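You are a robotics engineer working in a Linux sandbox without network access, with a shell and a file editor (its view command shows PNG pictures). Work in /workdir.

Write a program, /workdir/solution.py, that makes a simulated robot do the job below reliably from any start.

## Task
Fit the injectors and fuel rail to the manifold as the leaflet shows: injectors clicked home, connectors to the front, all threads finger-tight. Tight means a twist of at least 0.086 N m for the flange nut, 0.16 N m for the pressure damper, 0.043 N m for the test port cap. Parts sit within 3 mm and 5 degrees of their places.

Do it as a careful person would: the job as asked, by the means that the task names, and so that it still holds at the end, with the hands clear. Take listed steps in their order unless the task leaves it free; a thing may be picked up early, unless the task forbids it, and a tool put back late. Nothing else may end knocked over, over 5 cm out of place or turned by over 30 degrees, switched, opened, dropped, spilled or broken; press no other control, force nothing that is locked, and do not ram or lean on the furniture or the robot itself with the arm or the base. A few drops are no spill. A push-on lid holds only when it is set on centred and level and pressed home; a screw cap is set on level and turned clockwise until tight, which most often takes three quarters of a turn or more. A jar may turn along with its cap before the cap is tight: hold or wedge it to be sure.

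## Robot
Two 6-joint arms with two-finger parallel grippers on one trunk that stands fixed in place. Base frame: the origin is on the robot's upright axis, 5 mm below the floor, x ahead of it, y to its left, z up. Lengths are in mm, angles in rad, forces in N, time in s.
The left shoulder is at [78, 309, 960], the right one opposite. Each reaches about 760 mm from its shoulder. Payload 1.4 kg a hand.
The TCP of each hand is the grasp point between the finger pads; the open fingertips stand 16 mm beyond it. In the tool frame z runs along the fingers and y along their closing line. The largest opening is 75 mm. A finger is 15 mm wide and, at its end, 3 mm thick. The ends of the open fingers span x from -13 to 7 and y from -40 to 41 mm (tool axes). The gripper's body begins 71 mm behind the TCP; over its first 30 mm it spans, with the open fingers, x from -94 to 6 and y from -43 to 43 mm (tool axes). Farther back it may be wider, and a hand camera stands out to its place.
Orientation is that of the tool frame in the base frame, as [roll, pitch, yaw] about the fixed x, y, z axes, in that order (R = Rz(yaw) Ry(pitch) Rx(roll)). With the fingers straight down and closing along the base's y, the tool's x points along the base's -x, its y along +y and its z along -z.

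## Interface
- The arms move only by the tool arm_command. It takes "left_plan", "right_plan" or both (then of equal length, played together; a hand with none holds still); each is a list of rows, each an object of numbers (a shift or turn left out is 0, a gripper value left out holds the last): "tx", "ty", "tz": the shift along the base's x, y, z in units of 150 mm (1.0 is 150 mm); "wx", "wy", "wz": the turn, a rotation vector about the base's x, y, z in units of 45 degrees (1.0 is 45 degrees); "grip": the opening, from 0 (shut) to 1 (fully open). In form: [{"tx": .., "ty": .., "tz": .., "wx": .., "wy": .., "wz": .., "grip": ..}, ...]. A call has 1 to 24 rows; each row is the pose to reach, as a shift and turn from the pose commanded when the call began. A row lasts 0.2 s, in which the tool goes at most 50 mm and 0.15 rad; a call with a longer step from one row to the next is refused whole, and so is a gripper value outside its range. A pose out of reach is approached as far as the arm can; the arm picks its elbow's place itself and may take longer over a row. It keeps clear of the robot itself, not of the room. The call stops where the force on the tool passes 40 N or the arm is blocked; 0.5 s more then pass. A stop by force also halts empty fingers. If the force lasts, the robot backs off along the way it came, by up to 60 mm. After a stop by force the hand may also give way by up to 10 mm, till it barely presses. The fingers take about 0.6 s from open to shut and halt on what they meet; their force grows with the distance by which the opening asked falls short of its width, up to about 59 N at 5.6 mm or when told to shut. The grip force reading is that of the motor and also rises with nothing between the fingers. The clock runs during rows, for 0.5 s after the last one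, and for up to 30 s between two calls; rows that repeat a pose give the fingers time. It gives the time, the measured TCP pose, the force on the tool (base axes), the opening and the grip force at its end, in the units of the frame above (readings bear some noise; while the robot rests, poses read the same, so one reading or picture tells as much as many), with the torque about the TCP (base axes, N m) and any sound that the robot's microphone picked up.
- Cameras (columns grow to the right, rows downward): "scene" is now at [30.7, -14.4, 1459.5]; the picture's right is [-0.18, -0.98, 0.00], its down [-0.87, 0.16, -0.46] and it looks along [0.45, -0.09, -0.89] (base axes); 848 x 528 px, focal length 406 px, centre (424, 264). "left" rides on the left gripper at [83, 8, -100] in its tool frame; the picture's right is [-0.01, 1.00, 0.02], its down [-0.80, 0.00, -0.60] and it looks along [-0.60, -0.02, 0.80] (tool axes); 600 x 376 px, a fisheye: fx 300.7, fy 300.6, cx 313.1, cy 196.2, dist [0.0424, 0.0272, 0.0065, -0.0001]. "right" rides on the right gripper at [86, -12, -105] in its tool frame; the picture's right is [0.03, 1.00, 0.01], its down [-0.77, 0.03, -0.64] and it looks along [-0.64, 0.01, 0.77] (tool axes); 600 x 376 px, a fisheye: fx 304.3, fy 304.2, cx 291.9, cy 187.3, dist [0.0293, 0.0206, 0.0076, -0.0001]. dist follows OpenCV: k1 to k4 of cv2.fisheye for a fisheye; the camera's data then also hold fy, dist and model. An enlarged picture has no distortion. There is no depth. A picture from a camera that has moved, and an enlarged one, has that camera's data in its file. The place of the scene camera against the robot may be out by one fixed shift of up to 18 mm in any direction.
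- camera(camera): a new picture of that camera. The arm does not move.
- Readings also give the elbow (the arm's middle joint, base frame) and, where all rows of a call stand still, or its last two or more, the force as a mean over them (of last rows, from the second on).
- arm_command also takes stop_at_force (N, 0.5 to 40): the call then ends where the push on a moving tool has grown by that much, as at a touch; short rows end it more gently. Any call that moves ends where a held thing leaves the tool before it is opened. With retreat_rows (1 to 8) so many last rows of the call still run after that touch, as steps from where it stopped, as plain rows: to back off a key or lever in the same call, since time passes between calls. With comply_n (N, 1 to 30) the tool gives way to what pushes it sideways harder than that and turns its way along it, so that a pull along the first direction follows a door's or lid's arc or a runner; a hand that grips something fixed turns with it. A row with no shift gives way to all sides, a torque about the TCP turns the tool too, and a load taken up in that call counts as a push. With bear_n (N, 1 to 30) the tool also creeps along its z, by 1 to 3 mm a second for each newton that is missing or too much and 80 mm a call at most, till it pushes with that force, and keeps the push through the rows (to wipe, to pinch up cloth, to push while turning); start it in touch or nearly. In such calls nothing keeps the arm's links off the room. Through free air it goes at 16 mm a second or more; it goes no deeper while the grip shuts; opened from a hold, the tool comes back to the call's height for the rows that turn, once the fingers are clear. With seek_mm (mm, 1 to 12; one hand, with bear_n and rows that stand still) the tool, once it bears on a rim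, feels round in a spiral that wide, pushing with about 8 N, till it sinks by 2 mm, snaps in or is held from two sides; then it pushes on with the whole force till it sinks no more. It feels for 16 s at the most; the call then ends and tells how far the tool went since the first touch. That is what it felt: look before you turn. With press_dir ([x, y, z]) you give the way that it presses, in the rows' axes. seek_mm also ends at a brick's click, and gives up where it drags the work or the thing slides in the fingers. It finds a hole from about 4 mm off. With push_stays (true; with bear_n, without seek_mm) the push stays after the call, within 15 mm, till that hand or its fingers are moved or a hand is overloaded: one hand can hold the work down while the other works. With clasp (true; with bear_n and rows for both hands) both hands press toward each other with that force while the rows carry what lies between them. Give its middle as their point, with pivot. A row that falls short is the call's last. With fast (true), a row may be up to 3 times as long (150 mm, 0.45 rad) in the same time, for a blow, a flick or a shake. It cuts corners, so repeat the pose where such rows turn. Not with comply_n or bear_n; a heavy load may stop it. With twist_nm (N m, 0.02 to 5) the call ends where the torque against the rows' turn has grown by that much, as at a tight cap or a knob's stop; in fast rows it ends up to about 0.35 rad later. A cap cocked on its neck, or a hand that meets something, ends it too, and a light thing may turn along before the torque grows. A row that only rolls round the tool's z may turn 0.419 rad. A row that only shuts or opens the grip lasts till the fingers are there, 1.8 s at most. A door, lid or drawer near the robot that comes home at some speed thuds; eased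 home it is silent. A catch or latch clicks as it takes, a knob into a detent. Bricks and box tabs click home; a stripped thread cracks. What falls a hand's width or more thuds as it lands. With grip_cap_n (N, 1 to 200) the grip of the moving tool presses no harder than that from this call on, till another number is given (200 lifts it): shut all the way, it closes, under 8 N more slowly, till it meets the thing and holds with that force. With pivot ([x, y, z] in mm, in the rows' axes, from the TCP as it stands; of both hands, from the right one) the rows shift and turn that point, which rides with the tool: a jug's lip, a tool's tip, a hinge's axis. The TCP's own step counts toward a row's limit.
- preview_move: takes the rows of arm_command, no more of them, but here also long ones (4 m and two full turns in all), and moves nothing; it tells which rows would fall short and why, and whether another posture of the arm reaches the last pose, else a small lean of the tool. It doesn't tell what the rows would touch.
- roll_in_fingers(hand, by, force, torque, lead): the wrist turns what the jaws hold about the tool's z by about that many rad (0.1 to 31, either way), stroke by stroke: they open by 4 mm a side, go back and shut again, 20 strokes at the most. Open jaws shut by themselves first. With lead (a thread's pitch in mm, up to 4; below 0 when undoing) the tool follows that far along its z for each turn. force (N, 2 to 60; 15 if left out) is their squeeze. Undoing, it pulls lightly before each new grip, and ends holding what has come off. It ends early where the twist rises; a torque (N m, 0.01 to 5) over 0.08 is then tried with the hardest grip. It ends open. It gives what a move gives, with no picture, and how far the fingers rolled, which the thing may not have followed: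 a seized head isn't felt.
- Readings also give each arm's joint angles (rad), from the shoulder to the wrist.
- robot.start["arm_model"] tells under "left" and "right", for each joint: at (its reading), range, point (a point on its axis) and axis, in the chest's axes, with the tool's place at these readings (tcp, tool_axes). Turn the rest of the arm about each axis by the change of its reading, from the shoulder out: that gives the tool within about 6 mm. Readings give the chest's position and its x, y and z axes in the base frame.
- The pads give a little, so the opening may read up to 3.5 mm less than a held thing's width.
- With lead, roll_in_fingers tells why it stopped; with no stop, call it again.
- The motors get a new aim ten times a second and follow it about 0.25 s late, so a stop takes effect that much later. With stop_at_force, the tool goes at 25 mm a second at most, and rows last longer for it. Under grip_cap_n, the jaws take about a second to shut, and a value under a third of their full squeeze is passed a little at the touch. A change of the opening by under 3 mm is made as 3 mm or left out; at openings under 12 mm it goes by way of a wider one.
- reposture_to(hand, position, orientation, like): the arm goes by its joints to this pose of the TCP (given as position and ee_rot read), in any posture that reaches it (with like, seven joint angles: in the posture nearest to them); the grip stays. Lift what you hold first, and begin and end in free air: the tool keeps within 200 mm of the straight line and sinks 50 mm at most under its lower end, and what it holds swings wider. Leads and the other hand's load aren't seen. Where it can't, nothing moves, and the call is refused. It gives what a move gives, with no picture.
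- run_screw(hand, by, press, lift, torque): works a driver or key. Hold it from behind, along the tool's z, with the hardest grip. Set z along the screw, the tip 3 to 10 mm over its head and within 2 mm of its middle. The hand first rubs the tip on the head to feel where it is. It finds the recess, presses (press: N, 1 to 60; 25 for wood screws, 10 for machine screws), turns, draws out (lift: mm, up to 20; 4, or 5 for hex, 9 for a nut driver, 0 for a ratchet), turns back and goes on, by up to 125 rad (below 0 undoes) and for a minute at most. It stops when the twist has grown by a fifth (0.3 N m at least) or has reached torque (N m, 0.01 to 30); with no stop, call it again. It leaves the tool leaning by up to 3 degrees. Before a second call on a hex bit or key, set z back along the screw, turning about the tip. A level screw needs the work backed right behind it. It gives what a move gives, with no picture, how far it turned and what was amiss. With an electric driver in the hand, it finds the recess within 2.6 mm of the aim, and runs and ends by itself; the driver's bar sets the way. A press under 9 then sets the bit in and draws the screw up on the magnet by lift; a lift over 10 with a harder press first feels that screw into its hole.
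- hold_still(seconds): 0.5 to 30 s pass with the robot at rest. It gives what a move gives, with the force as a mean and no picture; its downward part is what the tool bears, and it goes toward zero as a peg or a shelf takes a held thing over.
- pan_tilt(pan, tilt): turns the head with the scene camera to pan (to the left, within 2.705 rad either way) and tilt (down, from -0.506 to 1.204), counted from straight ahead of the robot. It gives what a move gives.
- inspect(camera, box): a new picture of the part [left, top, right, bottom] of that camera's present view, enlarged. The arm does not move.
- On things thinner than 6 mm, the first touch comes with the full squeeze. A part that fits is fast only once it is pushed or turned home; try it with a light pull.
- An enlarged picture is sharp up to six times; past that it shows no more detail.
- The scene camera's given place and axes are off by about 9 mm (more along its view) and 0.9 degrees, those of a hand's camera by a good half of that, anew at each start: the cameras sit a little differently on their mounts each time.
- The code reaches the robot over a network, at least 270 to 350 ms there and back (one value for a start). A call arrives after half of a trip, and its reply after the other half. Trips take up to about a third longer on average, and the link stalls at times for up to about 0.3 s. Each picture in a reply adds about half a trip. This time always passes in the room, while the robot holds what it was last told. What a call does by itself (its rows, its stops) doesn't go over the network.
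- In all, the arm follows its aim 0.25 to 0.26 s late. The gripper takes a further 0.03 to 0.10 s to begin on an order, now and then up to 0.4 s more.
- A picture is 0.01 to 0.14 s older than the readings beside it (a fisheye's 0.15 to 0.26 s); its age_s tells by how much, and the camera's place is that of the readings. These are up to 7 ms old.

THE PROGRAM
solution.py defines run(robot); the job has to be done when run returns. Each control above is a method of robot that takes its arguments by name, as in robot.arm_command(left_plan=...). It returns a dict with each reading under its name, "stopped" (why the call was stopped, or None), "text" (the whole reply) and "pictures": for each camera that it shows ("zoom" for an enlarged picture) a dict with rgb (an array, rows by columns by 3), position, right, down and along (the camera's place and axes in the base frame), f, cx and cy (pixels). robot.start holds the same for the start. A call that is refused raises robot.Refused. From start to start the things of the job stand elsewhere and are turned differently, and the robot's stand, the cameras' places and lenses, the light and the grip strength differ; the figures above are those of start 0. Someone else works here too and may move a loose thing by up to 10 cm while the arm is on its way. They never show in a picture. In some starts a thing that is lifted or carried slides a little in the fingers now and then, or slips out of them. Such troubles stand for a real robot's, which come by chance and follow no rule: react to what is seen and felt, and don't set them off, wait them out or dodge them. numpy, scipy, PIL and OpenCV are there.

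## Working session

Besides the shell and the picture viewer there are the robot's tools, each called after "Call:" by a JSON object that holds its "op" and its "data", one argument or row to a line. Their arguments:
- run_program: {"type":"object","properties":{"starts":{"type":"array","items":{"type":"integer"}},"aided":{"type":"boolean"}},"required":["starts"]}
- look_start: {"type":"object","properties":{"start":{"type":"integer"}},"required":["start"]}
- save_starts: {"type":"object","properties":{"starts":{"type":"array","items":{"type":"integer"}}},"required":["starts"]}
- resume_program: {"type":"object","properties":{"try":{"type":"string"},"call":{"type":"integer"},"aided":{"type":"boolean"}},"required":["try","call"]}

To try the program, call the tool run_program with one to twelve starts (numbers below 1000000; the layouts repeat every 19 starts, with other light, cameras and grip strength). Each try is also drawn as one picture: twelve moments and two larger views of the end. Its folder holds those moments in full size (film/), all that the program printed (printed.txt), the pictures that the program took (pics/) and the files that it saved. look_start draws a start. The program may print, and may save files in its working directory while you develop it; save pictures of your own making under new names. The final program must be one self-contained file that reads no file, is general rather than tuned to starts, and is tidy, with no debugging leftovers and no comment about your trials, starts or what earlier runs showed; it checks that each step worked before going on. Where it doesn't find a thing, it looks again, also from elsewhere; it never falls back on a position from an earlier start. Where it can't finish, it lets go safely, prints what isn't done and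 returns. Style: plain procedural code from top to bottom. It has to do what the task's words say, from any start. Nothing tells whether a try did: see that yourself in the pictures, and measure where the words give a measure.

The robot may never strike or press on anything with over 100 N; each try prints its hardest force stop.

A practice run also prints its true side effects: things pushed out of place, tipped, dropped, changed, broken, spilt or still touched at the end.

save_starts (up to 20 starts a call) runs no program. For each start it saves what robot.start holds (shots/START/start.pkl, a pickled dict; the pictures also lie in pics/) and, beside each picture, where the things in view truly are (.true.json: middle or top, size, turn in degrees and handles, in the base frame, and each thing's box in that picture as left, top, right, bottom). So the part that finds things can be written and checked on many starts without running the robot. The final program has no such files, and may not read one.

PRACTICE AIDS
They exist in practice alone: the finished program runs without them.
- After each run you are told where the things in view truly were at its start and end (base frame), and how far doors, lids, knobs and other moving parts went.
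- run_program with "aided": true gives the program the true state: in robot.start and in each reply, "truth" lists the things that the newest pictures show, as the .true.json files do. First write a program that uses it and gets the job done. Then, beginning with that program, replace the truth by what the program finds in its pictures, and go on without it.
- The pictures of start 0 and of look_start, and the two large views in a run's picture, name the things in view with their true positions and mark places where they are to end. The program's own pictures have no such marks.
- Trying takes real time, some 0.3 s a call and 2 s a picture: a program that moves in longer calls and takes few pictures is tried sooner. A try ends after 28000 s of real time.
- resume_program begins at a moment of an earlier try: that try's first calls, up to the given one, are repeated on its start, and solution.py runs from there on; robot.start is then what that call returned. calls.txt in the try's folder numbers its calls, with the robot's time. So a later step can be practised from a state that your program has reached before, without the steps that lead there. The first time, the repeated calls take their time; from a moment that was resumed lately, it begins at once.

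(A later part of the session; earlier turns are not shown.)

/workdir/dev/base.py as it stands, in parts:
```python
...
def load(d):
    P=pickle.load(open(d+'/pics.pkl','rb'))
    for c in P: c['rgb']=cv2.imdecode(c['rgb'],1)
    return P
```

```bash
cd /workdir && cat dev/base.py && cat dev/geo.py
```

```text
import numpy as np, cv2, pickle, time
from scipy.spatial.transform import Rotation as Rot

def rz(a): return Rot.from_rotvec([0,0,a]).as_matrix()
def ry(a): return Rot.from_rotvec([0,a,0]).as_matrix()
def rx(a): return Rot.from_rotvec([a,0,0]).as_matrix()
DOWN=np.diag([-1.,1.,-1.])
SIDE={'left':1,'right':-1}
def fk(hand,q):
    """q: 6 joint angles (q1,q2,q4,q5,q6,q7)"""
    s=SIDE[hand]
    R=rz(-s*q[0]); p=np.array([60,300*s,960.])+R@[20,0,0]
    R=R@ry(q[1]); p=p+R@[0,0,264]
    R=R@ry(q[2]); p=p+R@[-60,0,245]
    R=R@ry(q[3]); p=p+R@[0,0,73.6]
    R=R@rx(s*(np.pi/2-q[4]))
    R=R@rz(-s*q[5])
    return p+R@[44,0,166.7],R
LIM=np.array([[-2.58309, 3.01942], [-1.53589, 2.05949], [0.03491, 3.05433], [-1.53589, 1.53589], [0.03491, 3.10669], [-2.05949, 2.05949]])
def ik(hand,p,R):
    s=SIDE[hand]
    w=np.asarray(p,float)-R@[44,0,166.7]-[60,300*s,960]
    h=np.arctan2(w[1],w[0])
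    M=rz(-h)@R
    al=np.arcsin(-M[1,2]); phi=np.arctan2(M[0,2],M[2,2])%(2*np.pi); ga=np.arctan2(M[1,0],M[1,1])
    r=np.hypot(w[0],w[1])-20-73.6*np.sin(phi); z=w[2]-73.6*np.cos(phi)
    L2=np.hypot(60,245); d=np.hypot(r,z)
    c=(d*d-264**2-L2**2)/(2*264*L2)
    if abs(c)>1: return None
    e=np.arccos(c)
    q2=np.arctan2(r,z)-np.arctan2(L2*np.sin(e),264+L2*c)
    q4=e+np.arctan2(60,245)
    q=np.array([-s*h,q2,q4,phi-q2-q4,np.pi/2-s*al,-s*ga])
    return q if np.all(q>LIM[:,0]) and np.all(q<LIM[:,1]) else None
def ori(yaw,tilt=0): return rz(np.radians(yaw))@ry(-np.radians(tilt))@DOWN
def pose(r,hand): return np.array(r[hand+'_position'],float),Rot.from_euler('xyz',r[hand+'_ee_rot']).as_matrix()
def joints(r,hand): return np.delete(np.array(r[hand+'_joint angles'],float),2)
def rows(dp,dw,n,**k):
    return [dict(tx=dp[0]*i/n/150,ty=dp[1]*i/n/150,tz=dp[2]*i/n/150,wx=dw[0]*i/n/(np.pi/4),wy=dw[1]*i/n/(np.pi/4),wz=dw[2]*i/n/(np.pi/4),**k) for i in range(1,n+1)]
class G: pass
G.log=[]
def call(name,**k):
    r=getattr(G.robot,name)(**k)
    G.log.append((name,k,{a:b for a,b in r.items() if a!='pictures'},{c:{a:b for a,b in p.items() if a!='rgb'} for c,p in r.get('pictures',{}).items()}))
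    if 'left_position' in r: G.r=r
    return r
def step(hand,dp,dw=(0,0,0),n=None,hold=0,grip=None,**k):
    dp=np.array(dp,float); dw=np.array(dw,float)
    n=n or int(max(1,np.ceil(np.linalg.norm(dp)/40),np.ceil(np.linalg.norm(dw)/0.13)))
    pl=rows(dp,dw,n,**({} if grip is None else {'grip':grip})); pl+=[pl[-1]]*hold
    return call('arm_command',**{hand+'_plan':pl},**k)
def err(hand,p,R):
    p0,R0=pose(G.r,hand)
    return np.array(p)-p0,Rot.from_matrix(R@R0.T).as_rotvec()
def goto(hand,p,R,it=1,verbose=True):
    for i in range(it):
        dp,dw=err(hand,p,R)
        r=step(hand,dp,dw)
        dp,dw=err(hand,p,R)
        if verbose: print(hand,i,'err',np.round(dp,1),np.round(np.degrees(dw),2),'F',r[hand+'_ft_force'],r['stopped'],r['time'])
def dump(): pickle.dump(G.log,open('log.pkl','wb'))
def project(c,P):
    P=np.atleast_2d(P)-c['position']; x,y,z=P@c['right'],P@c['down'],P@c['along']
    if c.get('model')=='fisheye':
        r=np.hypot(x,y)+1e-9; t=np.arctan2(r,z); k=c['dist']; td=t*(1+k[0]*t**2+k[1]*t**4+k[2]*t**6+k[3]*t**8)
        return np.c_[c['cx']+c['f']*td*x/r,c['cy']+c['fy']*td*y/r]
    return np.c_[c['cx']+c['f']*x/z,c['cy']+c.get('fy',c['f'])*y/z]
G.pics=[]
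def snap(cam,box=None):
    r=call('camera',camera=cam) if box is None else call('inspect',camera=cam,box=[int(b) for b in box])
    c=dict(r['pictures'][cam if box is None else 'zoom']); c['cam']=cam; c['r']={a:b for a,b in G.r.items() if a not in('pictures','arm_model')}
    d=dict(c); d['rgb']=cv2.imencode('.png',c['rgb'])[1]; G.pics.append(d)
    return c
def dump():
    pickle.dump(G.log,open('log.pkl','wb')); pickle.dump(G.pics,open('pics.pkl','wb'))
def load(d):
    P=pickle.load(open(d+'/pics.pkl','rb'))
    for c in P: c['rgb']=cv2.imdecode(c['rgb'],1)
    return P
import numpy as np, cv2
from scipy.spatial import ConvexHull
from scipy.spatial.transform import Rotation as Rot

def unit(v):
    v = np.asarray(v, float)
    return v / (np.linalg.norm(v, axis=-1, keepdims=True) + 1e-12)

def frame(p=(0, 0, 0), R=np.eye(3)):
    T = np.eye(4); T[:3, :3] = R; T[:3, 3] = p
    return T

def apply(T, P): return np.asarray(P, float) @ T[:3, :3].T + T[:3, 3]
inv = np.linalg.inv

def twist(x, pivot):
    R = Rot.from_rotvec(x[3:]).as_matrix()
    return frame(pivot + x[:3] - R @ pivot, R)

def hull(points):
    points = np.reshape(points, (-1, 3))
    planes = ConvexHull(points, qhull_options='QJ').equations
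    planes = planes[np.unique(np.round(planes[:, :3], 2) + 0.0, axis=0, return_index=True)[1]]
    mid = (points.min(0) + points.max(0)) / 2
    return planes, mid, np.linalg.norm(points - mid, axis=1).max()

SOLIDS=True
def loft(rings, seen=True):
    rings = np.array(rings, float)
    r = np.concatenate([rings[:1] * 0 + rings[0].mean(0), rings, rings[:1] * 0 + rings[-1].mean(0)])
    nxt = np.roll(r, -1, 1)
    face = unit(np.cross(nxt[1:] - r[:-1], r[1:] - nxt[:-1]))
    around = np.stack([r[1:-1], nxt[1:-1], face[:-1], face[1:]], 2)
    along = np.stack([r[1:-2], r[2:-1], np.roll(face, 1, 1)[1:-1], face[1:-1]], 2)
    edges = np.concatenate([around.reshape(-1, 4, 3), along.reshape(-1, 4, 3)])
    few = rings[:, ::max(1, rings.shape[1] // 12)]
    solids = [hull(few[k:k + 2]) for k in range(len(rings) - 1) if SOLIDS and np.linalg.norm(rings[k + 1].mean(0) - rings[k].mean(0)) > 1.2]
    return {'edges': edges if seen else edges[:0], 'solids': solids}

def lathe(profile, x=0, y=0, n=36, turn=0, seen=True):
    a = turn + np.arange(n) * 2 * np.pi / n
    return loft([np.c_[x + r * np.cos(a), y + r * np.sin(a), z + 0 * a] for r, z in profile], seen)

def slab(x0, x1, y0, y1, levels, corner=0.0, seen=True):
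    rings = []
    for inset, z in levels:
        ring = []
        for k, (x, y) in enumerate([(x1 - corner, y1 - corner), (x0 + corner, y1 - corner), (x0 + corner, y0 + corner), (x1 - corner, y0 + corner)]):
            steps = np.linspace(0, 1, 6) if corner else [0.5]
            radius = corner - inset if corner else -inset * 2 ** 0.5
            ring += [(x + radius * np.cos((k + s) * np.pi / 2), y + radius * np.sin((k + s) * np.pi / 2), z) for s in steps]
        rings.append(ring)
    return loft(rings, seen)

def join(*shapes):
    return {'edges': np.concatenate([s['edges'] for s in shapes]), 'solids': sum([s['solids'] for s in shapes], [])}

def moved(shape, T):
    edges = shape['edges'] @ T[:3, :3].T
    edges[:, :2] += T[:3, 3]
    back = inv(T)
    return {'edges': edges, 'solids': [(planes @ back, apply(T, mid), size) for planes, mid, size in shape['solids']]}

def hidden(P, eye, solids, slack=0.8):
    way = eye - P
    length = np.linalg.norm(way, axis=1)
    way = way / length[:, None]
    out = np.zeros(len(P), bool)
    for planes, mid, size in solids:
        to = mid - P
        along = (to * way).sum(1)
        i = np.flatnonzero(~out & ((to ** 2).sum(1) - along ** 2 < size ** 2) & (along > -size))
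        if len(i):
            height = P[i] @ planes[:, :3].T + planes[:, 3] + 0.25
            rate = way[i] @ planes[:, :3].T
            t = -height / np.where(abs(rate) < 1e-9, 1e-9, rate)
            enter = np.maximum(np.where(rate <= -1e-9, t, -1e9).max(1), slack)
            leave = np.minimum(np.where(rate > -1e-9, t, 1e9).min(1), length[i])
            out[i] = enter < leave
    return out

def project(pic, P):
    x, y, z = apply(inv(pic['T']), np.atleast_2d(P)).T
    if 'dist' in pic:
        r = np.hypot(x, y) + 1e-9
        t = np.arctan2(r, z)
        s = t * (1 + sum(k * t ** (2 * i + 2) for i, k in enumerate(pic['dist']))) / r
    else:
        s = 1 / np.maximum(z, 1e-3)
    return np.c_[pic['cx'] + pic['f'] * s * x, pic['cy'] + pic.get('fy', pic['f']) * s * y]

def rays(pic, uv):
    x, y = ((np.atleast_2d(uv) - [pic['cx'], pic['cy']]) / [pic['f'], pic.get('fy', pic['f'])]).T
    z = np.ones_like(x)
    if 'dist' in pic:
        t = r = np.hypot(x, y) + 1e-9
        for _ in range(10):
            t = r / (1 + sum(k * t ** (2 * i + 2) for i, k in enumerate(pic['dist'])))
        z = r / np.tan(t)
    return unit(np.c_[x, y, z]) @ pic['T'][:3, :3].T

def inside(pic, uv, margin=2):
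    return np.all((uv > margin) & (uv < np.array(pic['rgb'].shape[1::-1]) - 1 - margin), axis=1)

def outline(shape, pic, blockers=(), spacing=4.0):
    """Points and tangents on the edges of a shape that a picture shows."""
    a, b, n1, n2 = shape['edges'].transpose(1, 0, 2)
    eye = pic['T'][:3, 3]
    view = unit(eye - (a + b) / 2)
    f1, f2 = (n1 * view).sum(1), (n2 * view).sum(1)
    shown = (f1 * f2 < 0) | (((n1 * n2).sum(1) < 0.87) & (np.maximum(f1, f2) > 0))
    i = np.flatnonzero(shown)
    angle = np.linalg.norm(unit(a[i] - eye) - unit(b[i] - eye), axis=1) * pic['f']
    ends = np.cumsum(angle)
    marks = np.arange(spacing / 2, ends[-1] if len(i) else 0, spacing)
    k = np.searchsorted(ends, marks)
    share, i = 1 - (ends[k] - marks) / angle[k], i[k]
    P = a[i] + share[:, None] * (b[i] - a[i])
    keep = np.flatnonzero(inside(pic, project(pic, P), 4) & ((P - eye) @ pic['T'][:3, 2] > 5))
    keep = keep[~hidden(P[keep], eye, shape['solids'] + list(blockers))]
    return P[keep], unit(b - a)[i[keep]], i[keep], share[keep]

def tones(pic):
    if 'tones' not in pic:
        pic['tones'] = cv2.GaussianBlur(np.log(pic['rgb'].astype(np.float32) + 20), (0, 0), 0.8)
    return pic['tones']

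def lookup(image, uv):
    uv = uv.astype(np.float32)
    return cv2.remap(image, uv[..., 0], uv[..., 1], cv2.INTER_LINEAR, borderMode=cv2.BORDER_REPLICATE)

def linearise(pic, P, tangent, pivot):
    """Pixels, edge normals and the pixels' rates of change with a shift and a turn about pivot."""
    uv = project(pic, P)
    D = np.stack([(project(pic, P + 0.01 * e) - uv) / 0.01 for e in np.eye(3)], 2)
    t = unit(np.einsum('nij,nj->ni', D, tangent))
    return uv, np.c_[-t[:, 1], t[:, 0]], np.concatenate([D, np.cross((P - pivot)[:, None], D)], 2)

def edge_peaks(pic, uv, normal, reach):
    """Offsets and strengths of the image's edges across each model edge."""
    d = np.arange(-reach - 2, reach + 3)
    side = np.c_[normal[:, 1], -normal[:, 0]]
    strips = [lookup(tones(pic), uv[:, None] + d[:, None] * normal[:, None] + s * side[:, None]) for s in (-1.5, 0, 1.5)]
    mean = sum(strips) / 3
    across = np.linalg.norm(mean[:, 2:] - mean[:, :-2], axis=2) / 2
    along = np.linalg.norm(strips[2] - strips[0], axis=2)[:, 2:-2] / 3
    lo, mid, hi = across[:, :-2], across[:, 1:-1], across[:, 2:]
    peak = (mid > lo) & (mid >= hi)
    offset = d[2:-2] + peak * (hi - lo) / (2 * np.maximum(2 * mid - lo - hi, 1e-6))
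    return offset, peak * mid ** 2 / (mid ** 2 + 0.04 ** 2 + 6 * along ** 2)

def match(offset, strength, guess, width):
    w = strength * np.exp(-0.5 * ((offset - guess[:, None]) / width) ** 2)
    total = w.sum(1)
    return (w * offset).sum(1) / (total + 1e-9), total / (total + 0.25), w.max(1)

def refine(shape, T, pics, prior, pivot, blockers=(), widths=(3, 2, 1.3, 0.9), x=None):
    """Fits the pose of a shape to the edges in pictures. prior is the root of the covariance of its shift and turn about pivot."""
    x = np.zeros(prior.shape[1]) if x is None else x
    for width in widths:
        placed = moved(shape, twist(prior @ x, pivot) @ T)
        J, offset, strength = [], [], []
        for pic in pics:
            P, tangent = outline(placed, pic, blockers)[:2]
            if len(P):
                uv, normal, rate = linearise(pic, P, tangent, pivot + (prior @ x)[:3])
                o, s = edge_peaks(pic, uv, normal, int(3 * width + 1))
                J.append(np.einsum('ni,nij->nj', normal, rate) @ prior); offset.append(o); strength.append(s)
        if not J:
            return T, 0.0, 0
        J, offset, strength = map(np.concatenate, (J, offset, strength))
        dx = 0 * x
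        for _ in range(8):
            aim, w, best = match(offset, strength, J @ dx, width)
            w = w / (3 * width) ** 2
            dx = np.linalg.solve(J.T @ (J * w[:, None]) + np.eye(len(x)), J.T @ (w * aim) - x)
        x = x + dx
    return twist(prior @ x, pivot) @ T, best.mean(), len(best)

def edge_maps(pic, shrink):
    """Edge strength in eight directions, in the picture made smaller by shrink."""
    key = ('maps', shrink)
    if key not in pic:
        small = cv2.GaussianBlur(cv2.resize(tones(pic), None, fx=1 / shrink, fy=1 / shrink, interpolation=cv2.INTER_AREA), (0, 0), 0.5)
        gx, gy = cv2.Sobel(small, -1, 1, 0) / 8, cv2.Sobel(small, -1, 0, 1) / 8
        xx, yy, xy = (gx * gx).sum(2), (gy * gy).sum(2), (gx * gy).sum(2)
        maps = []
        for a in np.arange(8) * np.pi / 8:
            across = xx * np.cos(a) ** 2 + yy * np.sin(a) ** 2 + xy * np.sin(2 * a)
            m = across / (across + 0.05 ** 2 + 6 * (xx + yy - across))
            maps.append(cv2.GaussianBlur(m, (0, 0), 0.8) - 0.6 * cv2.GaussianBlur(m, (0, 0), 4))
        pic[key] = np.array(maps, np.float32)
    return pic[key]

def search(shape, T, pics, prior, pivot, blockers=(), tries=3):
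    """As refine, from a rough guess: samples poses, narrows them down from coarse to fine, refines the best few."""
    rng = np.random.default_rng(0)
    placed, views, spread = moved(shape, T), [], 0
    for pic in pics:
        P, tangent = outline(placed, pic, blockers)[:2]
        if len(P) > 5:
            few = rng.permutation(len(P))[:400]
            uv, normal, rate = linearise(pic, P[few], tangent[few], pivot)
            views.append((pic, uv, np.round(np.arctan2(normal[:, 1], normal[:, 0]) * 8 / np.pi).astype(int) % 8, rate @ prior))
    if not views:
        return T, 0.0, 0
    A = np.concatenate([v[3].reshape(-1, prior.shape[1]) for v in views])
    power, axes = np.linalg.eigh(2 * A.T @ A / len(A))
    pixels = np.sqrt(np.maximum(power, 1e-9))
    X = rng.normal(size=(4000, len(pixels)))
    for shrink in [s for s in (8, 4, 4, 2, 2, 1, 1) if s <= max(1, pixels.max() / 3)]:
        score = -0.004 * (X ** 2).sum(1)
        for pic, uv, turn, rate in views:
            maps = edge_maps(pic, shrink)
            at = ((uv + 0.5).astype(np.float32) + (X @ rate.reshape(-1, X.shape[1]).T).astype(np.float32).reshape(len(X), -1, 2)) / shrink
            score += maps[turn, np.clip(at[..., 1].astype(int), 0, maps.shape[1] - 1), np.clip(at[..., 0].astype(int), 0, maps.shape[2] - 1)].mean(1) / len(views)
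        X, kept = X[np.argsort(-score)[:400]], []
        while len(X) and len(kept) < 25:
            kept.append(X[0])
            X = X[np.linalg.norm((X - X[0]) @ axes * pixels, axis=1) > 1.2 * shrink]
        kept = np.array(kept)
        X = np.r_[kept, kept[(rng.random(2000) ** 2 * len(kept)).astype(int)] + (rng.normal(size=(2000, len(pixels))) * np.minimum(0.7 * shrink / pixels, 0.5)) @ axes.T]
    starts = [kept[0]]
    for x in kept:
        if len(starts) < tries and np.linalg.norm((np.array(starts) - x) @ axes * pixels, axis=1).min() > 4:
            starts.append(x)
    return max([refine(shape, T, pics, prior, pivot, blockers, x=x) for x in starts], key=lambda fit: fit[1])

def loose(mm, degrees):
    return np.diag(np.r_[np.ones(3) * mm, np.ones(3) * np.radians(degrees)])
```

```bash
cd /workdir && cat dev/model.py dev/util.py dev/mont.py
```

```text
from util import *
PM=dict(px0=-31,px1=105.7,py=192.4,ph=8,pc=8,pb=.7,fx0=-18.2,fx1=56.3,fy=169.8,fh=17.5,fc=14,fb=1.2,pitch=87,br=14.7,bh=50.2,bi=12,bj=11.2,bb=.7,bd=1.2,
 cbx0=-18.7,cbx1=94.4,cby=180.7,wr=7,wh=1,hr=6,hh=6,hb=.8,fbx=-1.7,sx=37.5,sy=87,pr=9.5,pb2=10,pr0=13.5,ph0=32,pt=102.2,sr=3.9,st=142,sc=1.2,kx0=91,kx1=99.8,ky=159.2,kh=69.6,kb=1.5,kz=23.6,rx=28,rr=17,rz=45,rR=28)
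def manifold(p):
    g=type('P',(),p)
    parts=[slab(g.px0,g.px1,-g.py,g.py,[(0,0),(0,g.ph-g.pb),(g.pb,g.ph)],g.pc),slab(g.fx0,g.fx1,-g.fy,g.fy,[(0,g.ph),(0,g.fh-g.fb),(g.fb,g.fh)],g.fc)]
    for k in (-1.5,-.5,.5,1.5):
        parts.append(lathe([(g.br,g.fh),(g.br,g.bh-g.bb),(g.br-g.bb,g.bh),(g.bi,g.bh),(g.bj,g.bh-g.bd)],0,k*g.pitch))
        a=np.arange(24)*np.pi/12
        rings=[]
        for t in np.linspace(0,np.pi/2,6):
            r=g.rR-g.rr*np.cos(a); rings.append(np.c_[g.rx+g.rR-r*np.cos(t),k*g.pitch+g.rr*np.sin(a),g.rz-g.rR+r*np.sin(t)])
        rings.append(rings[-1]*[0,1,1]+[g.kx0,0,0])
        parts.append(loft(rings,seen=False))
    for x,y,z in [(x,y,g.ph) for x in (g.cbx0,g.cbx1) for y in (-g.cby,g.cby)]+[(g.fbx,k*g.pitch,g.fh) for k in (-1,0,1)]:
        parts+=[lathe([(g.wr,z),(g.wr,z+g.wh)],x,y,24),lathe([(g.hr,z+g.wh),(g.hr,z+g.hh-g.hb),(g.hr-g.hb,z+g.hh)],x,y,6,turn=np.pi/2)]
    for s in (-1,1):
        parts+=[lathe([(g.pr0,g.fh),(g.pb2,g.ph0),(g.pr,g.pt)],g.sx,s*g.sy),lathe([(g.sr,g.pt),(g.sr,g.st-g.sc),(g.sr-g.sc,g.st)],g.sx,s*g.sy,24)]
    parts.append(slab(g.kx0,g.kx1,-g.ky,g.ky,[(0,g.kz),(0,g.kh-g.kb),(g.kb,g.kh)]))
    return join(*parts)
def rough_hand(w):
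    out=[]
    for s in (-1,1):
        out.append(hull([[x,s*(w/2+y),z] for x,y,z in [(10,-3,19),(-12,-3,19),(10,7,19),(-12,7,19),(10,-3,-60),(-75,-3,-60),(10,30,-60),(-75,30,-60)]]))
    out.append(hull([[x,y,z] for x in (9,-94) for y in(-60,60) for z in(-54,-110)]))
    return {'edges':np.zeros((0,4,3)),'solids':out}
def handT(c): return frame(*pose(c['r'],c['cam']))
def hand_blockers(v):
    c=v['pics'][0]
    return () if c['cam']=='scene' else moved(rough_hand(c['r'][c['cam']+'_gripper_width']),handT(c))['solids']
RUNS={'005_start0':([432,-40,745.],4,7),'005_start3':([378,51,734.],4,7),'006_start2':([398,-132,732.],-7,34),'006_start10':([419,-32,740.],4,16)}
def bar(profile,x=0,z=0,n=24,turn=0):
    """lathe about y"""
    return moved(lathe(profile,0,0,n,turn),frame([x,0,z],rx(-np.pi/2)))
PR=dict(X=-94,Y=-10,Z=5,w=11,z0=13,z1=35,c=2.5,l=158,e=3.5,cr=11,ch=11,tz0=26,tz1=31,tr=12,tw=16,hr=4.5,dy=-133,dr=7,dz=47,dc=1.2,wr=10.5,wz=37,ty=133,pr=3.9,pz=47,pc=1.2,xr=6.9,xz=37.5,ir=4.5,il=191,nr=8.5,nl=164)
def rail(p,place=True):
    g=type('P',(),p); zc=(g.z0+g.z1)/2
    def ring(y,i):
        a,b,c=g.w-i,(g.z1-g.z0)/2-i,g.c*(.5 if i else 1)
        return [(x,y,zc+z) for x,z in [(a,b-c),(a,c-b),(a-c,-b),(c-a,-b),(-a,c-b),(-a,b-c),(c-a,b),(a-c,b)]]
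    parts=[loft([ring(-g.l,g.c),ring(g.e-g.l,0),ring(g.l-g.e,0),ring(g.l,g.c)])]
    parts+=[lathe([(g.cr,0),(g.cr,g.ch)],0,k*88) for k in (-1.5,-.5,.5,1.5)]
    for s in (-1,1):
        a=np.linspace(-1.43,1.43,13); o=[(g.w,-g.tw)]+list(zip(38+g.tr*np.cos(a),g.tr*np.sin(a)))+[(g.w,g.tw)]
        parts.append(loft([[(x,s*88+y,z) for x,y in o] for z in (g.tz0,g.tz1)]))
        parts.append(lathe([(g.hr,g.tz1-.5),(g.hr,g.tz1)],38,s*88,24)); parts[-1]['edges']=parts[-1]['edges'][24:48]
    parts+=[lathe([(g.wr,g.z1),(g.wr,g.wz)],0,g.dy),lathe([(g.dr,g.wz),(g.dr,g.dz-g.dc),(g.dr-g.dc,g.dz)],0,g.dy)]
    parts+=[lathe([(g.xr,g.z1),(g.xr,g.xz)],0,g.ty,6),lathe([(g.pr,g.xz),(g.pr,g.pz-g.pc),(g.pr-g.pc,g.pz)],0,g.ty,24)]
    parts+=[bar([(g.nr,g.l),(g.nr,g.nl)],0,zc,6),bar([(g.ir,g.nl),(g.ir,g.il)],0,zc)]
    S=join(*parts)
    return moved(S,frame([g.X,g.Y,g.Z])) if place else S
PK=dict(x0=-62,x1=122,y0=237,y1=272,h=22,t=1.5,c=4,sx0=-117,sx1=-71,sy0=-85,sy1=65,sh=2.5)
def rack(p):
    g=type('P',(),p)
    return join(slab(g.x0,g.x1,g.y0,g.y1,[(0,0),(g.t,g.h)],g.c),slab(g.sx0,g.sx1,g.sy0,g.sy1,[(0,0),(0,g.sh)]))
def sub(q,pre): return {k[2:]:v for k,v in q.items() if k[:2]==pre}
def build(q): return join(manifold(sub(q,'m_')),rail(sub(q,'r_')),rack(sub(q,'k_')))
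def N(p): return type('P',(),p)
def seal(p):
    g=N(p); return lathe([(g.r-g.b,0),(g.r,g.b),(g.r,g.h-g.c),(g.r-g.c,g.h),(g.i+g.d,g.h),(g.i,g.h-g.d)])
def cap(p):
    g=N(p); return lathe([(g.r,0),(g.r,g.h-g.c),(g.r-g.c,g.h)])
def nut(p):
    g=N(p); return join(lathe([(g.r,0),(g.r,g.f)]),lathe([(g.x,g.f),(g.x,g.h-g.c),(g.x-g.c,g.h)],n=6,turn=np.pi/6),lathe([(g.i,g.h-.1),(g.i,g.h)],n=24))
def damper(p):
    g=N(p); return join(lathe([(g.x,0),(g.x,g.z1)],n=6),lathe([(g.r1,g.z1),(g.r1,g.z2),(g.r2,g.z2),(g.r2,g.z3),(g.r3,g.z3+g.s),(g.r3,g.z4),(g.r4,g.h)]))
def injector(p):
    g=N(p)
    body=lathe([(g.r0-1,0),(g.r0,1.5),(g.r0,g.z1),(g.r1,g.z1),(g.r1,g.z2),(g.r2,g.z2),(g.r2,g.z3),(g.r3,g.z4),(g.r4,g.z4),(g.r4,g.z5),(g.r5,g.z5),(g.r5,g.z6),(g.r4,g.z6),(g.r4,g.z7),(g.r6,g.h),(g.r7,g.h),(g.r7-.1,g.h-.2)])
    T=frame([0,0,g.cz],ry(-g.ca/20))
    return join(body,moved(slab(8,g.l0,-g.w0,g.w0,[(0,-g.h0),(0,g.h0)]),T),moved(slab(g.l0,g.l1,-g.w1,g.w1,[(0,-g.h1),(0,g.h1)]),T))
PARTS={'injector seal':(seal,dict(r=11,h=12,b=.8,c=.8,i=5,d=1)),'rail spacer':(seal,dict(r=9.3,h=25,b=.8,c=.8,i=4.5,d=1)),'test port cap':(cap,dict(r=7.3,h=16,c=.8)),
 'flange nut':(nut,dict(r=8.5,f=1.8,x=7.5,h=10.5,c=.8,i=4.4)),'pressure damper':(damper,dict(x=11,z1=12,r1=18,z2=20,r2=19.5,z3=23,r3=18,s=.5,z4=34,r4=14,h=38)),
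 'orange injector':(injector,dict(r0=4.5,z1=19,r1=9.5,z2=30,r2=10.3,z3=50,r3=8,z4=53,r4=5.8,z5=64,r5=6.6,z6=67,z7=71.5,r6=4.4,h=74,r7=2.6,cz=35,ca=9,l0=18,l1=27,w0=6,h0=4.5,w1=7,h1=5.5))}
PF=dict(xf=7,zt=16,zk=-9,zb=-55,o0=2.6,o1=7.5,o3=23,b0=-8,b1=-24,b2=-44,b3=-80,i1=0,i2=1,i3=2.5,ba=-15)
def fingers(p,w):
    g=N(p); out=[]
    o2=g.o1+(g.o3-g.o1)*(-30-g.zk)/(g.zb-g.zk); oa=g.o0+(g.o1-g.o0)*(4-g.zt)/(g.zk-g.zt)
    for s in (-1,1):
        rings=[[(x,s*(w/2+y),z) for x,y in [(g.xf,i),(g.xf,o),(b,i+(o-i)*.5),(b,i)][::s]] for z,o,b,i in [(g.zb,g.o3,g.b3,g.i3),(-30,o2,g.b2,g.i2),(g.zk,g.o1,g.b1,g.i1),(4,oa,g.ba,0),(g.zt,g.o0,g.b0,0)]]
        out.append(loft(rings))
    return join(*out)
import sys,pickle,time; sys.path.insert(0,'/workdir/dev')
from base import fk,ik,rz,ry,rx,ori,DOWN,SIDE,LIM,pose,joints,load
import geo
from geo import *
from mont import mont
np.set_printoptions(precision=2,suppress=True,linewidth=200)
def camT(c):
    R=np.c_[c['right'],c['down'],c['along']]; u,_,v=np.linalg.svd(R); return frame(c['position'],u@v)
def draw(pic,shape,blockers=(),scale=1,gain=1.3,col=(0,255,0),im=None,spacing=3):
    if im is None: im=cv2.resize(np.clip(pic['rgb'][:,:,::-1]*gain,0,255).astype(np.uint8),None,fx=scale,fy=scale,interpolation=cv2.INTER_CUBIC)
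    P=outline(shape,pic,blockers,spacing/scale)[0]
    for u,v in (project(pic,P)+.5)*scale-.5: im[int(round(v)),int(round(u))]=col
    return im
def diff(A,B,pivot=None):
    D=A@inv(B); pivot=B[:3,3] if pivot is None else pivot
    return np.r_[apply(D,pivot)-pivot,np.degrees(Rot.from_matrix(D[:3,:3]).as_rotvec())]
import sys,cv2,numpy as np
def mont(files,out,cols,w,h=None,gain=1.0,label=True):
    ims=[cv2.imread(f) if isinstance(f,str) else f for f in files]
    h=h or int(max(i.shape[0]*w/i.shape[1] for i in ims))
    W=np.zeros((h*((len(ims)+cols-1)//cols),w*cols,3),np.uint8)
    for k,i in enumerate(ims):
        s=min(w/i.shape[1],h/i.shape[0]); i=cv2.resize(i,None,fx=s,fy=s,interpolation=cv2.INTER_AREA)[:h,:w]
        i=np.clip(i.astype(float)*gain,0,255).astype(np.uint8)
        if label and isinstance(files[k],str): cv2.putText(i,files[k].split('/')[-1][:-4],(3,12),0,.42,(0,255,255),1)
        W[k//cols*h:k//cols*h+i.shape[0],k%cols*w:k%cols*w+i.shape[1]]=i
    cv2.imwrite(out,W)
if __name__=='__main__':
    mont(sys.argv[4:],'/workdir/pics/v.png',int(sys.argv[1]),int(sys.argv[2]),gain=float(sys.argv[3]))
```

```bash
cd /workdir && cat dev/k2.py dev/f1.py dev/e3.py; python -c "
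import pickle
for f in ['parts','fingers']:
    d=pickle.load(open('dev/'+f+'.pkl','rb')); print(f, d if f=='parts' else str(d)[:1500])
d=pickle.load(open('dev/ba5.pkl','rb')); print(type(d)); q=d[0] if isinstance(d,(tuple,list)) else d['q']; print({k:round(float(v),2) for k,v in q.items()})
"; ls shots/0 shots/0/pics runs/006_start2
```

```text
from model import *
from scipy.optimize import least_squares
D=pickle.load(open('dev/kin.pkl','rb'))
def chain(hand,q):
    s=SIDE[hand]; out=[]
    R=rz(-s*q[0]); p=np.array([60,300*s,960.]); out.append((p,np.array([0,0,-s]))); p=p+R@[20,0,0]
    out.append((p,R[:,1])); R=R@ry(q[1]); p=p+R@[0,0,264]
    out.append((p,R[:,1])); R=R@ry(q[2]); p=p+R@[-60,0,245]
    out.append((p,R[:,1])); R=R@ry(q[3]); p=p+R@[0,0,73.6]
    out.append((p,-s*R[:,0])); R=R@rx(s*(np.pi/2-q[4]))
    out.append((p,-s*R[:,2])); R=R@rz(-s*q[5])
    return out,p+R@[44,0,166.7],R
def grav(hand,q):
    J,p,R=chain(hand,q)
    ms=[(1,1.4,(J[1][0]+J[2][0])/2),(2,1.0,(J[2][0]+J[3][0])/2),(3,.45,(J[3][0]+J[4][0])/2),(4,.4,J[4][0]),(5,.7,p+R@[-30,0,-80])]
    return np.array([sum(np.cross(c-J[j][0],[0,0,-9.81*m])@J[j][1] for k,m,c in ms if k>=j)/1000 for j in range(6)])
# previous motion direction
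for run in RUNS:
    L=pickle.load(open(f'runs/{run}/log.pkl','rb')); hist={h:[] for h in SIDE}
    for name,k,r,pc in L:
        if name=='arm_command':
            for h in SIDE:
                if h+'_plan' in k: hist[h].append(joints(r,h))
    for d in D:
        if d['run']==run:
            H=np.array(hist[d['hand']]); i=np.argmin(np.abs(H-d['q']).sum(1)); d['dir']=np.tanh((H[i]-H[i-1])/.03); d['g']=grav(d['hand'],d['q'])
def feats(d,mode):
    F=[np.ones(6)]
    if 'g' in mode: F.append(d['g']/np.array([1,5,5,1,.5,.5]))
    if 'b' in mode: F.append(d['dir'])
    if 'q' in mode: F.append(d['q']-[0,.7,1.2,1.2,1.57,0])
    if 's' in mode: F.append(np.tanh(d['g']/.05))
    if '2' in mode: F.append((d['q']-[0,.7,1.2,1.2,1.57,0])**2)
    return np.array(F)
def resid(x,d,mode):
    out=[]
    for v in d:
        F=feats(v,mode); dq=np.radians((x[10:].reshape(-1,6)*F).sum(0))
        H=frame(*fk(v['hand'],v['q']+dq)); C=H@v['X']@twist(np.r_[x[:3],np.radians(x[3:6])],np.zeros(3))
        Ct=twist(np.r_[x[6:9],0,0,np.radians(x[9])],v['M'][:3,3])@v['M']@v['Z']
        out.append(diff(Ct,C,apply(v['M'],[0,0,40])*.5+.5*H[:3,3]))
    return np.array(out)
if __name__=='__main__':
  for mode in ('','g','gb','q','gq','gs'):
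    print('mode',mode)
    for run in RUNS:
      for h in SIDE:
        d=[x for x in D if x['run']==run and x['hand']==h]; n=10+6*len(feats(d[0],mode))
        pr=np.r_[[4]*3,[.5]*3,[.5]*3,.3,[3]*6,[2]*(n-16)]
        f=lambda x:np.r_[(resid(x,d,mode)/[.5,.5,.5,.15,.15,.15]).ravel(),x/pr]
        s=least_squares(f,np.zeros(n),loss='soft_l1',max_nfev=15); r=resid(s.x,d,mode)
        print(run,h[0],np.sqrt((r**2).mean(0)),*([s.x[:6],s.x[10:16]] if mode=='' else s.x[16:].reshape(-1,6)))
from model import *
from ba import *
V=[]
body=hull([[x,y,z] for x in (9,-94) for y in(-80,80) for z in(-53,-110)])
for run,i0 in (('006_start10',0),('006_start2',18)):
    P=load('runs/'+run)
    for h in SIDE:
        pics=[c for c in P[i0:i0+16] if c['cam']==h]
        for c in pics: c['T']=inv(handT(c))@camT(c); c['w']=c['r'][h+'_gripper_width']
        T,q,n=search(fingers(PF,pics[4]['w']),np.eye(4),pics[4:6],loose(4,.5),pics[0]['T'][:3,3],[body]); print(diff(T,np.eye(4),pics[0]['T'][:3,3]),q)
        V.append(dict(T=T,pics=pics,pivot=pics[0]['T'][:3,3],prior=loose(1,.1)))
free=[k for k in PF if k not in('xf','zt','zb')]
p=bundle(fingers,PF,free,V,[8,6,6,4,4,3,3,2,2,1.5,1.5,1],lambda v:[body],prior=3,verbose=False)
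print('dict('+', '.join(f'{k}={v:.2f}' for k,v in p.items())+')')
for v in V: print(diff(v['T'],np.eye(4),v['pivot']),v['q'])
ims=[]
for v,i in ((V[0],1),(V[0],5),(V[1],3),(V[1],7),(V[2],7),(V[3],5)):
    c=v['pics'][i]; ims.append(draw(c,moved(fingers(p,c['w']),v['T']),[body],gain=2))
mont(ims,'pics/v.png',3,500); pickle.dump(p,open('dev/fingers.pkl','wb'))
def aim(h,P,w):
    c=G.cam[h]; p,R=pose(G.r,h); c=dict(c); c['position']=p+R@c['o']
    for k in ('right','down','along'): c[k]=R@c['t'+k]
    u,v=project(c,P)[0]; u=np.clip(u,w/2,600-w/2); v=np.clip(v,w/2,376-w/2)
    return snap(h,[u-w/2,v-w/2,u+w/2,v+w/2])
def run(robot):
    G.robot=robot; G.r=robot.start; t0=time.time(); G.cam={}
    for h in SIDE:
        c=dict(robot.start['pictures'][h]); p,R=pose(G.r,h); c['o']=R.T@(c['position']-p)
        for k in ('right','down','along'): c['t'+k]=R.T@c[k]
        G.cam[h]=c
    tr=robot.start['truth']
    rail=[t for t in tr if t['name']=='fuel rail'][0]
    A=rz(np.radians(rail['yaw']+90)); O=np.array(rail['centre'],float); O[2]=rail['foot_top_z'][0]-5; O=O+A@[74.4,-12,0]
    rng=np.random.default_rng(1)
    home={'left':([250,480,1020],ori(0)),'right':([250,-480,1020],ori(0))}
    for h in home: goto(h,*home[h],verbose=False)
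    if rail['centre'][0]==398:
        goto('left',[300,170,960],ori(-90,45),verbose=False)
        for yaw,g in ((0,1),(0,0),(90,0),(90,1),(90,.3),(-50,.3)):
            goto('right',[300,-40,990],ori(yaw),verbose=False); step('right',[0,0,0],grip=g,hold=2)
            snap('left'); aim('left',np.array([300,-40,1030.]),260); aim('left',np.array([300,-40,995.]),110)
        goto('right',[300,-200,1000],ori(0),verbose=False)
        for h in home: goto(h,*home[h],verbose=False)
    for h in SIDE:
        for g in (0,.25,.5,1):
            step(h,[0,0,0],grip=g,hold=2); p,R=pose(G.r,h); snap(h); aim(h,p,110+130*g)
    boxes=[([-35,-195,0],[110,195,70]),([20,-100,0],[55,100,145]),([-110,-175,0],[-60,190,55]),([-70,230,0],[130,290,82]),([220,-300,0],[450,300,280])]
    for t in tr:
        if t['name']!='fuel rail':
            c=A.T@(np.array(t['centre'])-O); boxes.append((c-[25,25,40],c+[25,25,t['size'][2]/2]))
    H=np.array([[x,y,z] for x,z,w in ((-13,16,42),(7,16,42),(6,-71,75),(-94,-71,75),(-50,-25,55),(5,-25,55),(105,-85,30),(70,-80,30)) for y in(-w,0,w)])
    targets=[([0,130.5,42],3),([0,-130.5,42],3),([37.5,87,120],2),([37.5,-87,120],2),([-20,180,10],2),([-20,-180,10],2),([-88,-140,35],3),([-88,150,35],3),([-70,87,30],2),([-70,-87,30],2),([-88,0,20],2),([0,260,45],2)]
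    for t in tr:
        c=A.T@(np.array(t['centre'])-O)
        if t['name']!='fuel rail' and abs(c[1])<370 and c[0]<60 and (t['name']!='orange injector' or t['tilt'] or c[0]<-20): targets.append((c,4))
    for h in ('right','left'):
      s=SIDE[h]
      for P,num in targets:
        if (P[1]>=0)!=(s>0): continue
        P=O+A@P; n=0; els=[(8,22),(40,65),(15,35),(25,50)]
        for it in range(30000):
            R=A@ori(-s*rng.uniform(-50,120),rng.uniform(-10,45))
            d=R@np.array([rng.uniform(-.6,-.2),rng.uniform(-.4,.4),.88]); d/=np.linalg.norm(d)
            el=np.degrees(-np.arcsin(d[2]))
            if not els[n][0]<el<els[n][1]+it/1000: continue
            p=P-d*rng.uniform(140,170+it/100)-R@[83,0,-100]; q=ik(h,p,R)
            if q is None or q[2]<0.6 or np.any(q<LIM[:,0]+.1) or np.any(q>LIM[:,1]-.1): continue
            X=(p+H@R.T-O)@A
            if X[:,2].min()<28 or any(np.any(np.all((X>np.array(a)-25)&(X<np.array(b)+25),1)) for a,b in boxes): continue
            dm=R.T@(O+A@[30,0,30]-p-R@[83,0,-100]); dm/=np.linalg.norm(dm)
            if dm@[-.45,0,.89]<np.cos(.75): continue
            up=np.array([p[0],p[1],max(p[2],O[2]+200)])
            while ik(h,up,R) is None and up[2]>p[2]: up[2]-=10
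            if up[2]<O[2]+185: continue
            goto(h,up,R,verbose=False); goto(h,p,R,verbose=False)
            snap(h); aim(h,P,130); G.pics[-1]['target']=A.T@(P-O)
            goto(h,up,R,verbose=False)
            n+=1
            if n==num: break
      goto(h,*home[h],verbose=False)
    print('real',time.time()-t0)
    dump()
parts {'injector seal': {'r': np.float64(10.942623988170602), 'h': np.float64(11.943347267383055), 'b': np.float64(0.4924160775441335), 'c': np.float64(0.7182062315606027), 'i': np.float64(5.1942387610688705), 'd': np.float64(0.9190259868886848)}, 'rail spacer': {'r': np.float64(9.414706949503927), 'h': np.float64(25.16375367878731), 'b': np.float64(0.41657769103510206), 'c': np.float64(0.7151083740107007), 'i': np.float64(4.455520499304983), 'd': np.float64(1.0313062701454423)}, 'test port cap': {'r': np.float64(7.356845250929121), 'h': np.float64(15.73305690320719), 'c': np.float64(0.7193194056181921)}, 'flange nut': {'r': np.float64(8.731280279252271), 'f': np.float64(2.218906579984232), 'x': np.float64(7.530623460835286), 'h': np.float64(10.6558986823011), 'c': np.float64(0.802210832115095), 'i': np.float64(4.742990761419408)}, 'pressure damper': {'x': np.float64(11.866211123049318), 'z1': np.float64(13.164828502615789), 'r1': np.float64(18.008905590275806), 'z2': np.float64(19.80349867657245), 'r2': np.float64(19.596763937996172), 'z3': np.float64(23.28981982330393), 'r3': np.float64(17.56350553321347), 's': np.float64(0.5415963309278269), 'z4': np.float64(33.29943055853863), 'r4': np.float64(14.079584090729677), 'h': np.float64(37.424421659049386)}, 'orange injector': {'r0': np.float64(4.927329402591321), 'z1': np.float64(18.464843208659012), 'r1': np.float64(10.41471732652978), 'z2': np.float64(31.751036733432414), 'r2': np.float64(10.58000371423721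), 'z3': np.float64(50.67483668178708), 'r3': np.float64(9.046545305341107), 'z4': np.float64(52.1906479610379), 'r4': np.float64(6.260252660232975), 'z5': np.float64(64.57139898022196), 'r5': np.float64(6.977333200727516), 'z6': np.float64(67.32176249412457), 'z7': np.float64(70.72352949764287), 'r6': np.float64(5.062490915601606), 'h': np.float64(72.35391513518839), 'r7': np.float64(3.0185829212396755), 'cz': np.float64(35.89303813652433), 'ca': np.float64(9.685363129911218), 'l0': np.float64(17.481965978015605), 'l1': np.float64(27.60910664753813), 'w0': np.float64(7.876877326514904), 'h0': np.float64(4.091660495817297), 'w1': np.float64(7.265965639850275), 'h1': np.float64(4.84442935179447)}}
fingers {'xf': 7, 'zt': 16, 'zk': np.float64(-12.449464945984676), 'zb': -55, 'o0': np.float64(1.7000697961179583), 'o1': np.float64(6.621385106161954), 'o3': np.float64(24.186252227034846), 'b0': np.float64(-4.689882931239859), 'b1': np.float64(-29.74654074354576), 'b2': np.float64(-45.527942515643815), 'b3': np.float64(-79.98900738279438), 'i1': np.float64(0.7078288187900297), 'i2': np.float64(1.7607693691678572), 'i3': np.float64(3.2124623628776106), 'ba': np.float64(-16.216541803389322)}
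<class 'tuple'>
{'m_px0': -30.3, 'm_px1': 108.97, 'm_py': 195.07, 'm_ph': 7.3, 'm_pc': 8.32, 'm_pb': 0.51, 'm_fx0': -18.04, 'm_fx1': 57.97, 'm_fy': 172.04, 'm_fh': 18.11, 'm_fc': 14.19, 'm_fb': 1.57, 'm_pitch': 88.0, 'm_br': 15.02, 'm_bh': 51.11, 'm_bi': 12.24, 'm_bb': 0.43, 'm_bd': 0.93, 'm_cbx0': -18.11, 'm_cbx1': 97.41, 'm_cby': 183.0, 'm_wr': 7.37, 'm_wh': 1.27, 'm_hr': 6.14, 'm_hh': 5.96, 'm_hb': 0.74, 'm_fbx': -2.24, 'm_sx': 38.03, 'm_sy': 88.0, 'm_pr': 9.88, 'm_pb2': 10.63, 'm_pr0': 14.01, 'm_ph0': 28.41, 'm_pt': 103.36, 'm_sr': 3.9, 'm_st': 142.84, 'm_sc': 1.07, 'm_kx0': 92.05, 'm_kx1': 102.19, 'm_ky': 161.28, 'm_kh': 72.76, 'm_kb': 3.03, 'm_kz': 23.49, 'm_rx': 27.0, 'm_rr': 18.0, 'm_rz': 48.0, 'm_rR': 30.0, 'm_bj': 11.08, 'r_X': -106.16, 'r_Y': -9.96, 'r_Z': 5.0, 'r_w': 11.05, 'r_z0': 14.47, 'r_z1': 34.54, 'r_c': 3.02, 'r_l': 158.11, 'r_e': 3.04, 'r_cr': 10.89, 'r_ch': 12.83, 'r_tz0': 28.86, 'r_tz1': 33.74, 'r_tr': 11.99, 'r_tw': 13.86, 'r_hr': 4.6, 'r_dy': -136.0, 'r_dr': 6.84, 'r_dz': 46.28, 'r_dc': 1.33, 'r_wr': 9.55, 'r_wz': 37.94, 'r_ty': 130.05, 'r_pr': 3.87, 'r_pz': 45.54, 'r_pc': 0.95, 'r_xr': 6.38, 'r_xz': 37.13, 'r_ir': 4.01, 'r_il': 188.4, 'r_nr': 8.01, 'r_nl': 164.38, 'k_x0': -71.25, 'k_x1': 108.71, 'k_y0': 226.73, 'k_y1': 263.18, 'k_h': 23.53, 'k_t': 0.2, 'k_c': 5.32, 'k_sx0': -126.5, 'k_sx1': -85.5, 'k_sy0': -92.85, 'k_sy1': 74.08, 'k_sh': 1.77}
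runs/006_start2:
calls.txt
film
film.png
log.pkl
pics
pics.pkl
printed.txt
solution.py

shots/0:
pics
start.pkl

shots/0/pics:
000_left.json
000_left.png
000_left.true.json
000_right.json
000_right.png
000_right.true.json
000_scene.json
000_scene.png
000_scene.true.json
```

Call:
{"op": "look_start", "data": {
  "start": 3
}}

```text
time: 0.0
left_position: [255.0, 465.6, 1015.4]
left_ee_rot: [3.129, 0.002, 3.141]
left_ft_force: [0.6, 0.1, 0.2]
left_ft_torque: [0.0, -0.01, -0.02]
left_gripper_width: 74.9
left_grip_force: 0.0
left_joint angles: [-0.6, 0.07, 0.0, 1.611, 1.45, 1.58, -0.6]
left_elbow: [91.9, 322.0, 1223.1]
right_position: [305.6, -135.8, 1016.1]
right_ee_rot: [3.136, 0.004, -3.14]
right_ft_force: [0.4, -0.1, 0.1]
right_ft_torque: [0.02, 0.0, -0.02]
right_gripper_width: 74.9
right_grip_force: 0.1
right_joint angles: [0.515, 0.239, 0.0, 1.414, 1.485, 1.567, 0.511]
right_elbow: [131.9, -258.9, 1217.0]
chest position: [0.0, 0.1, 960.0]
chest axes: [[1.0, 0.0001, 0.0], [-0.0001, 1.0, 0.0], [0.0, 0.0, 1.0]]
head pan, tilt: [0.117, 1.052]
pictures: runs/007_start3/pics/000_scene.png, runs/007_start3/pics/000_right.png, runs/007_start3/pics/000_left.png
```

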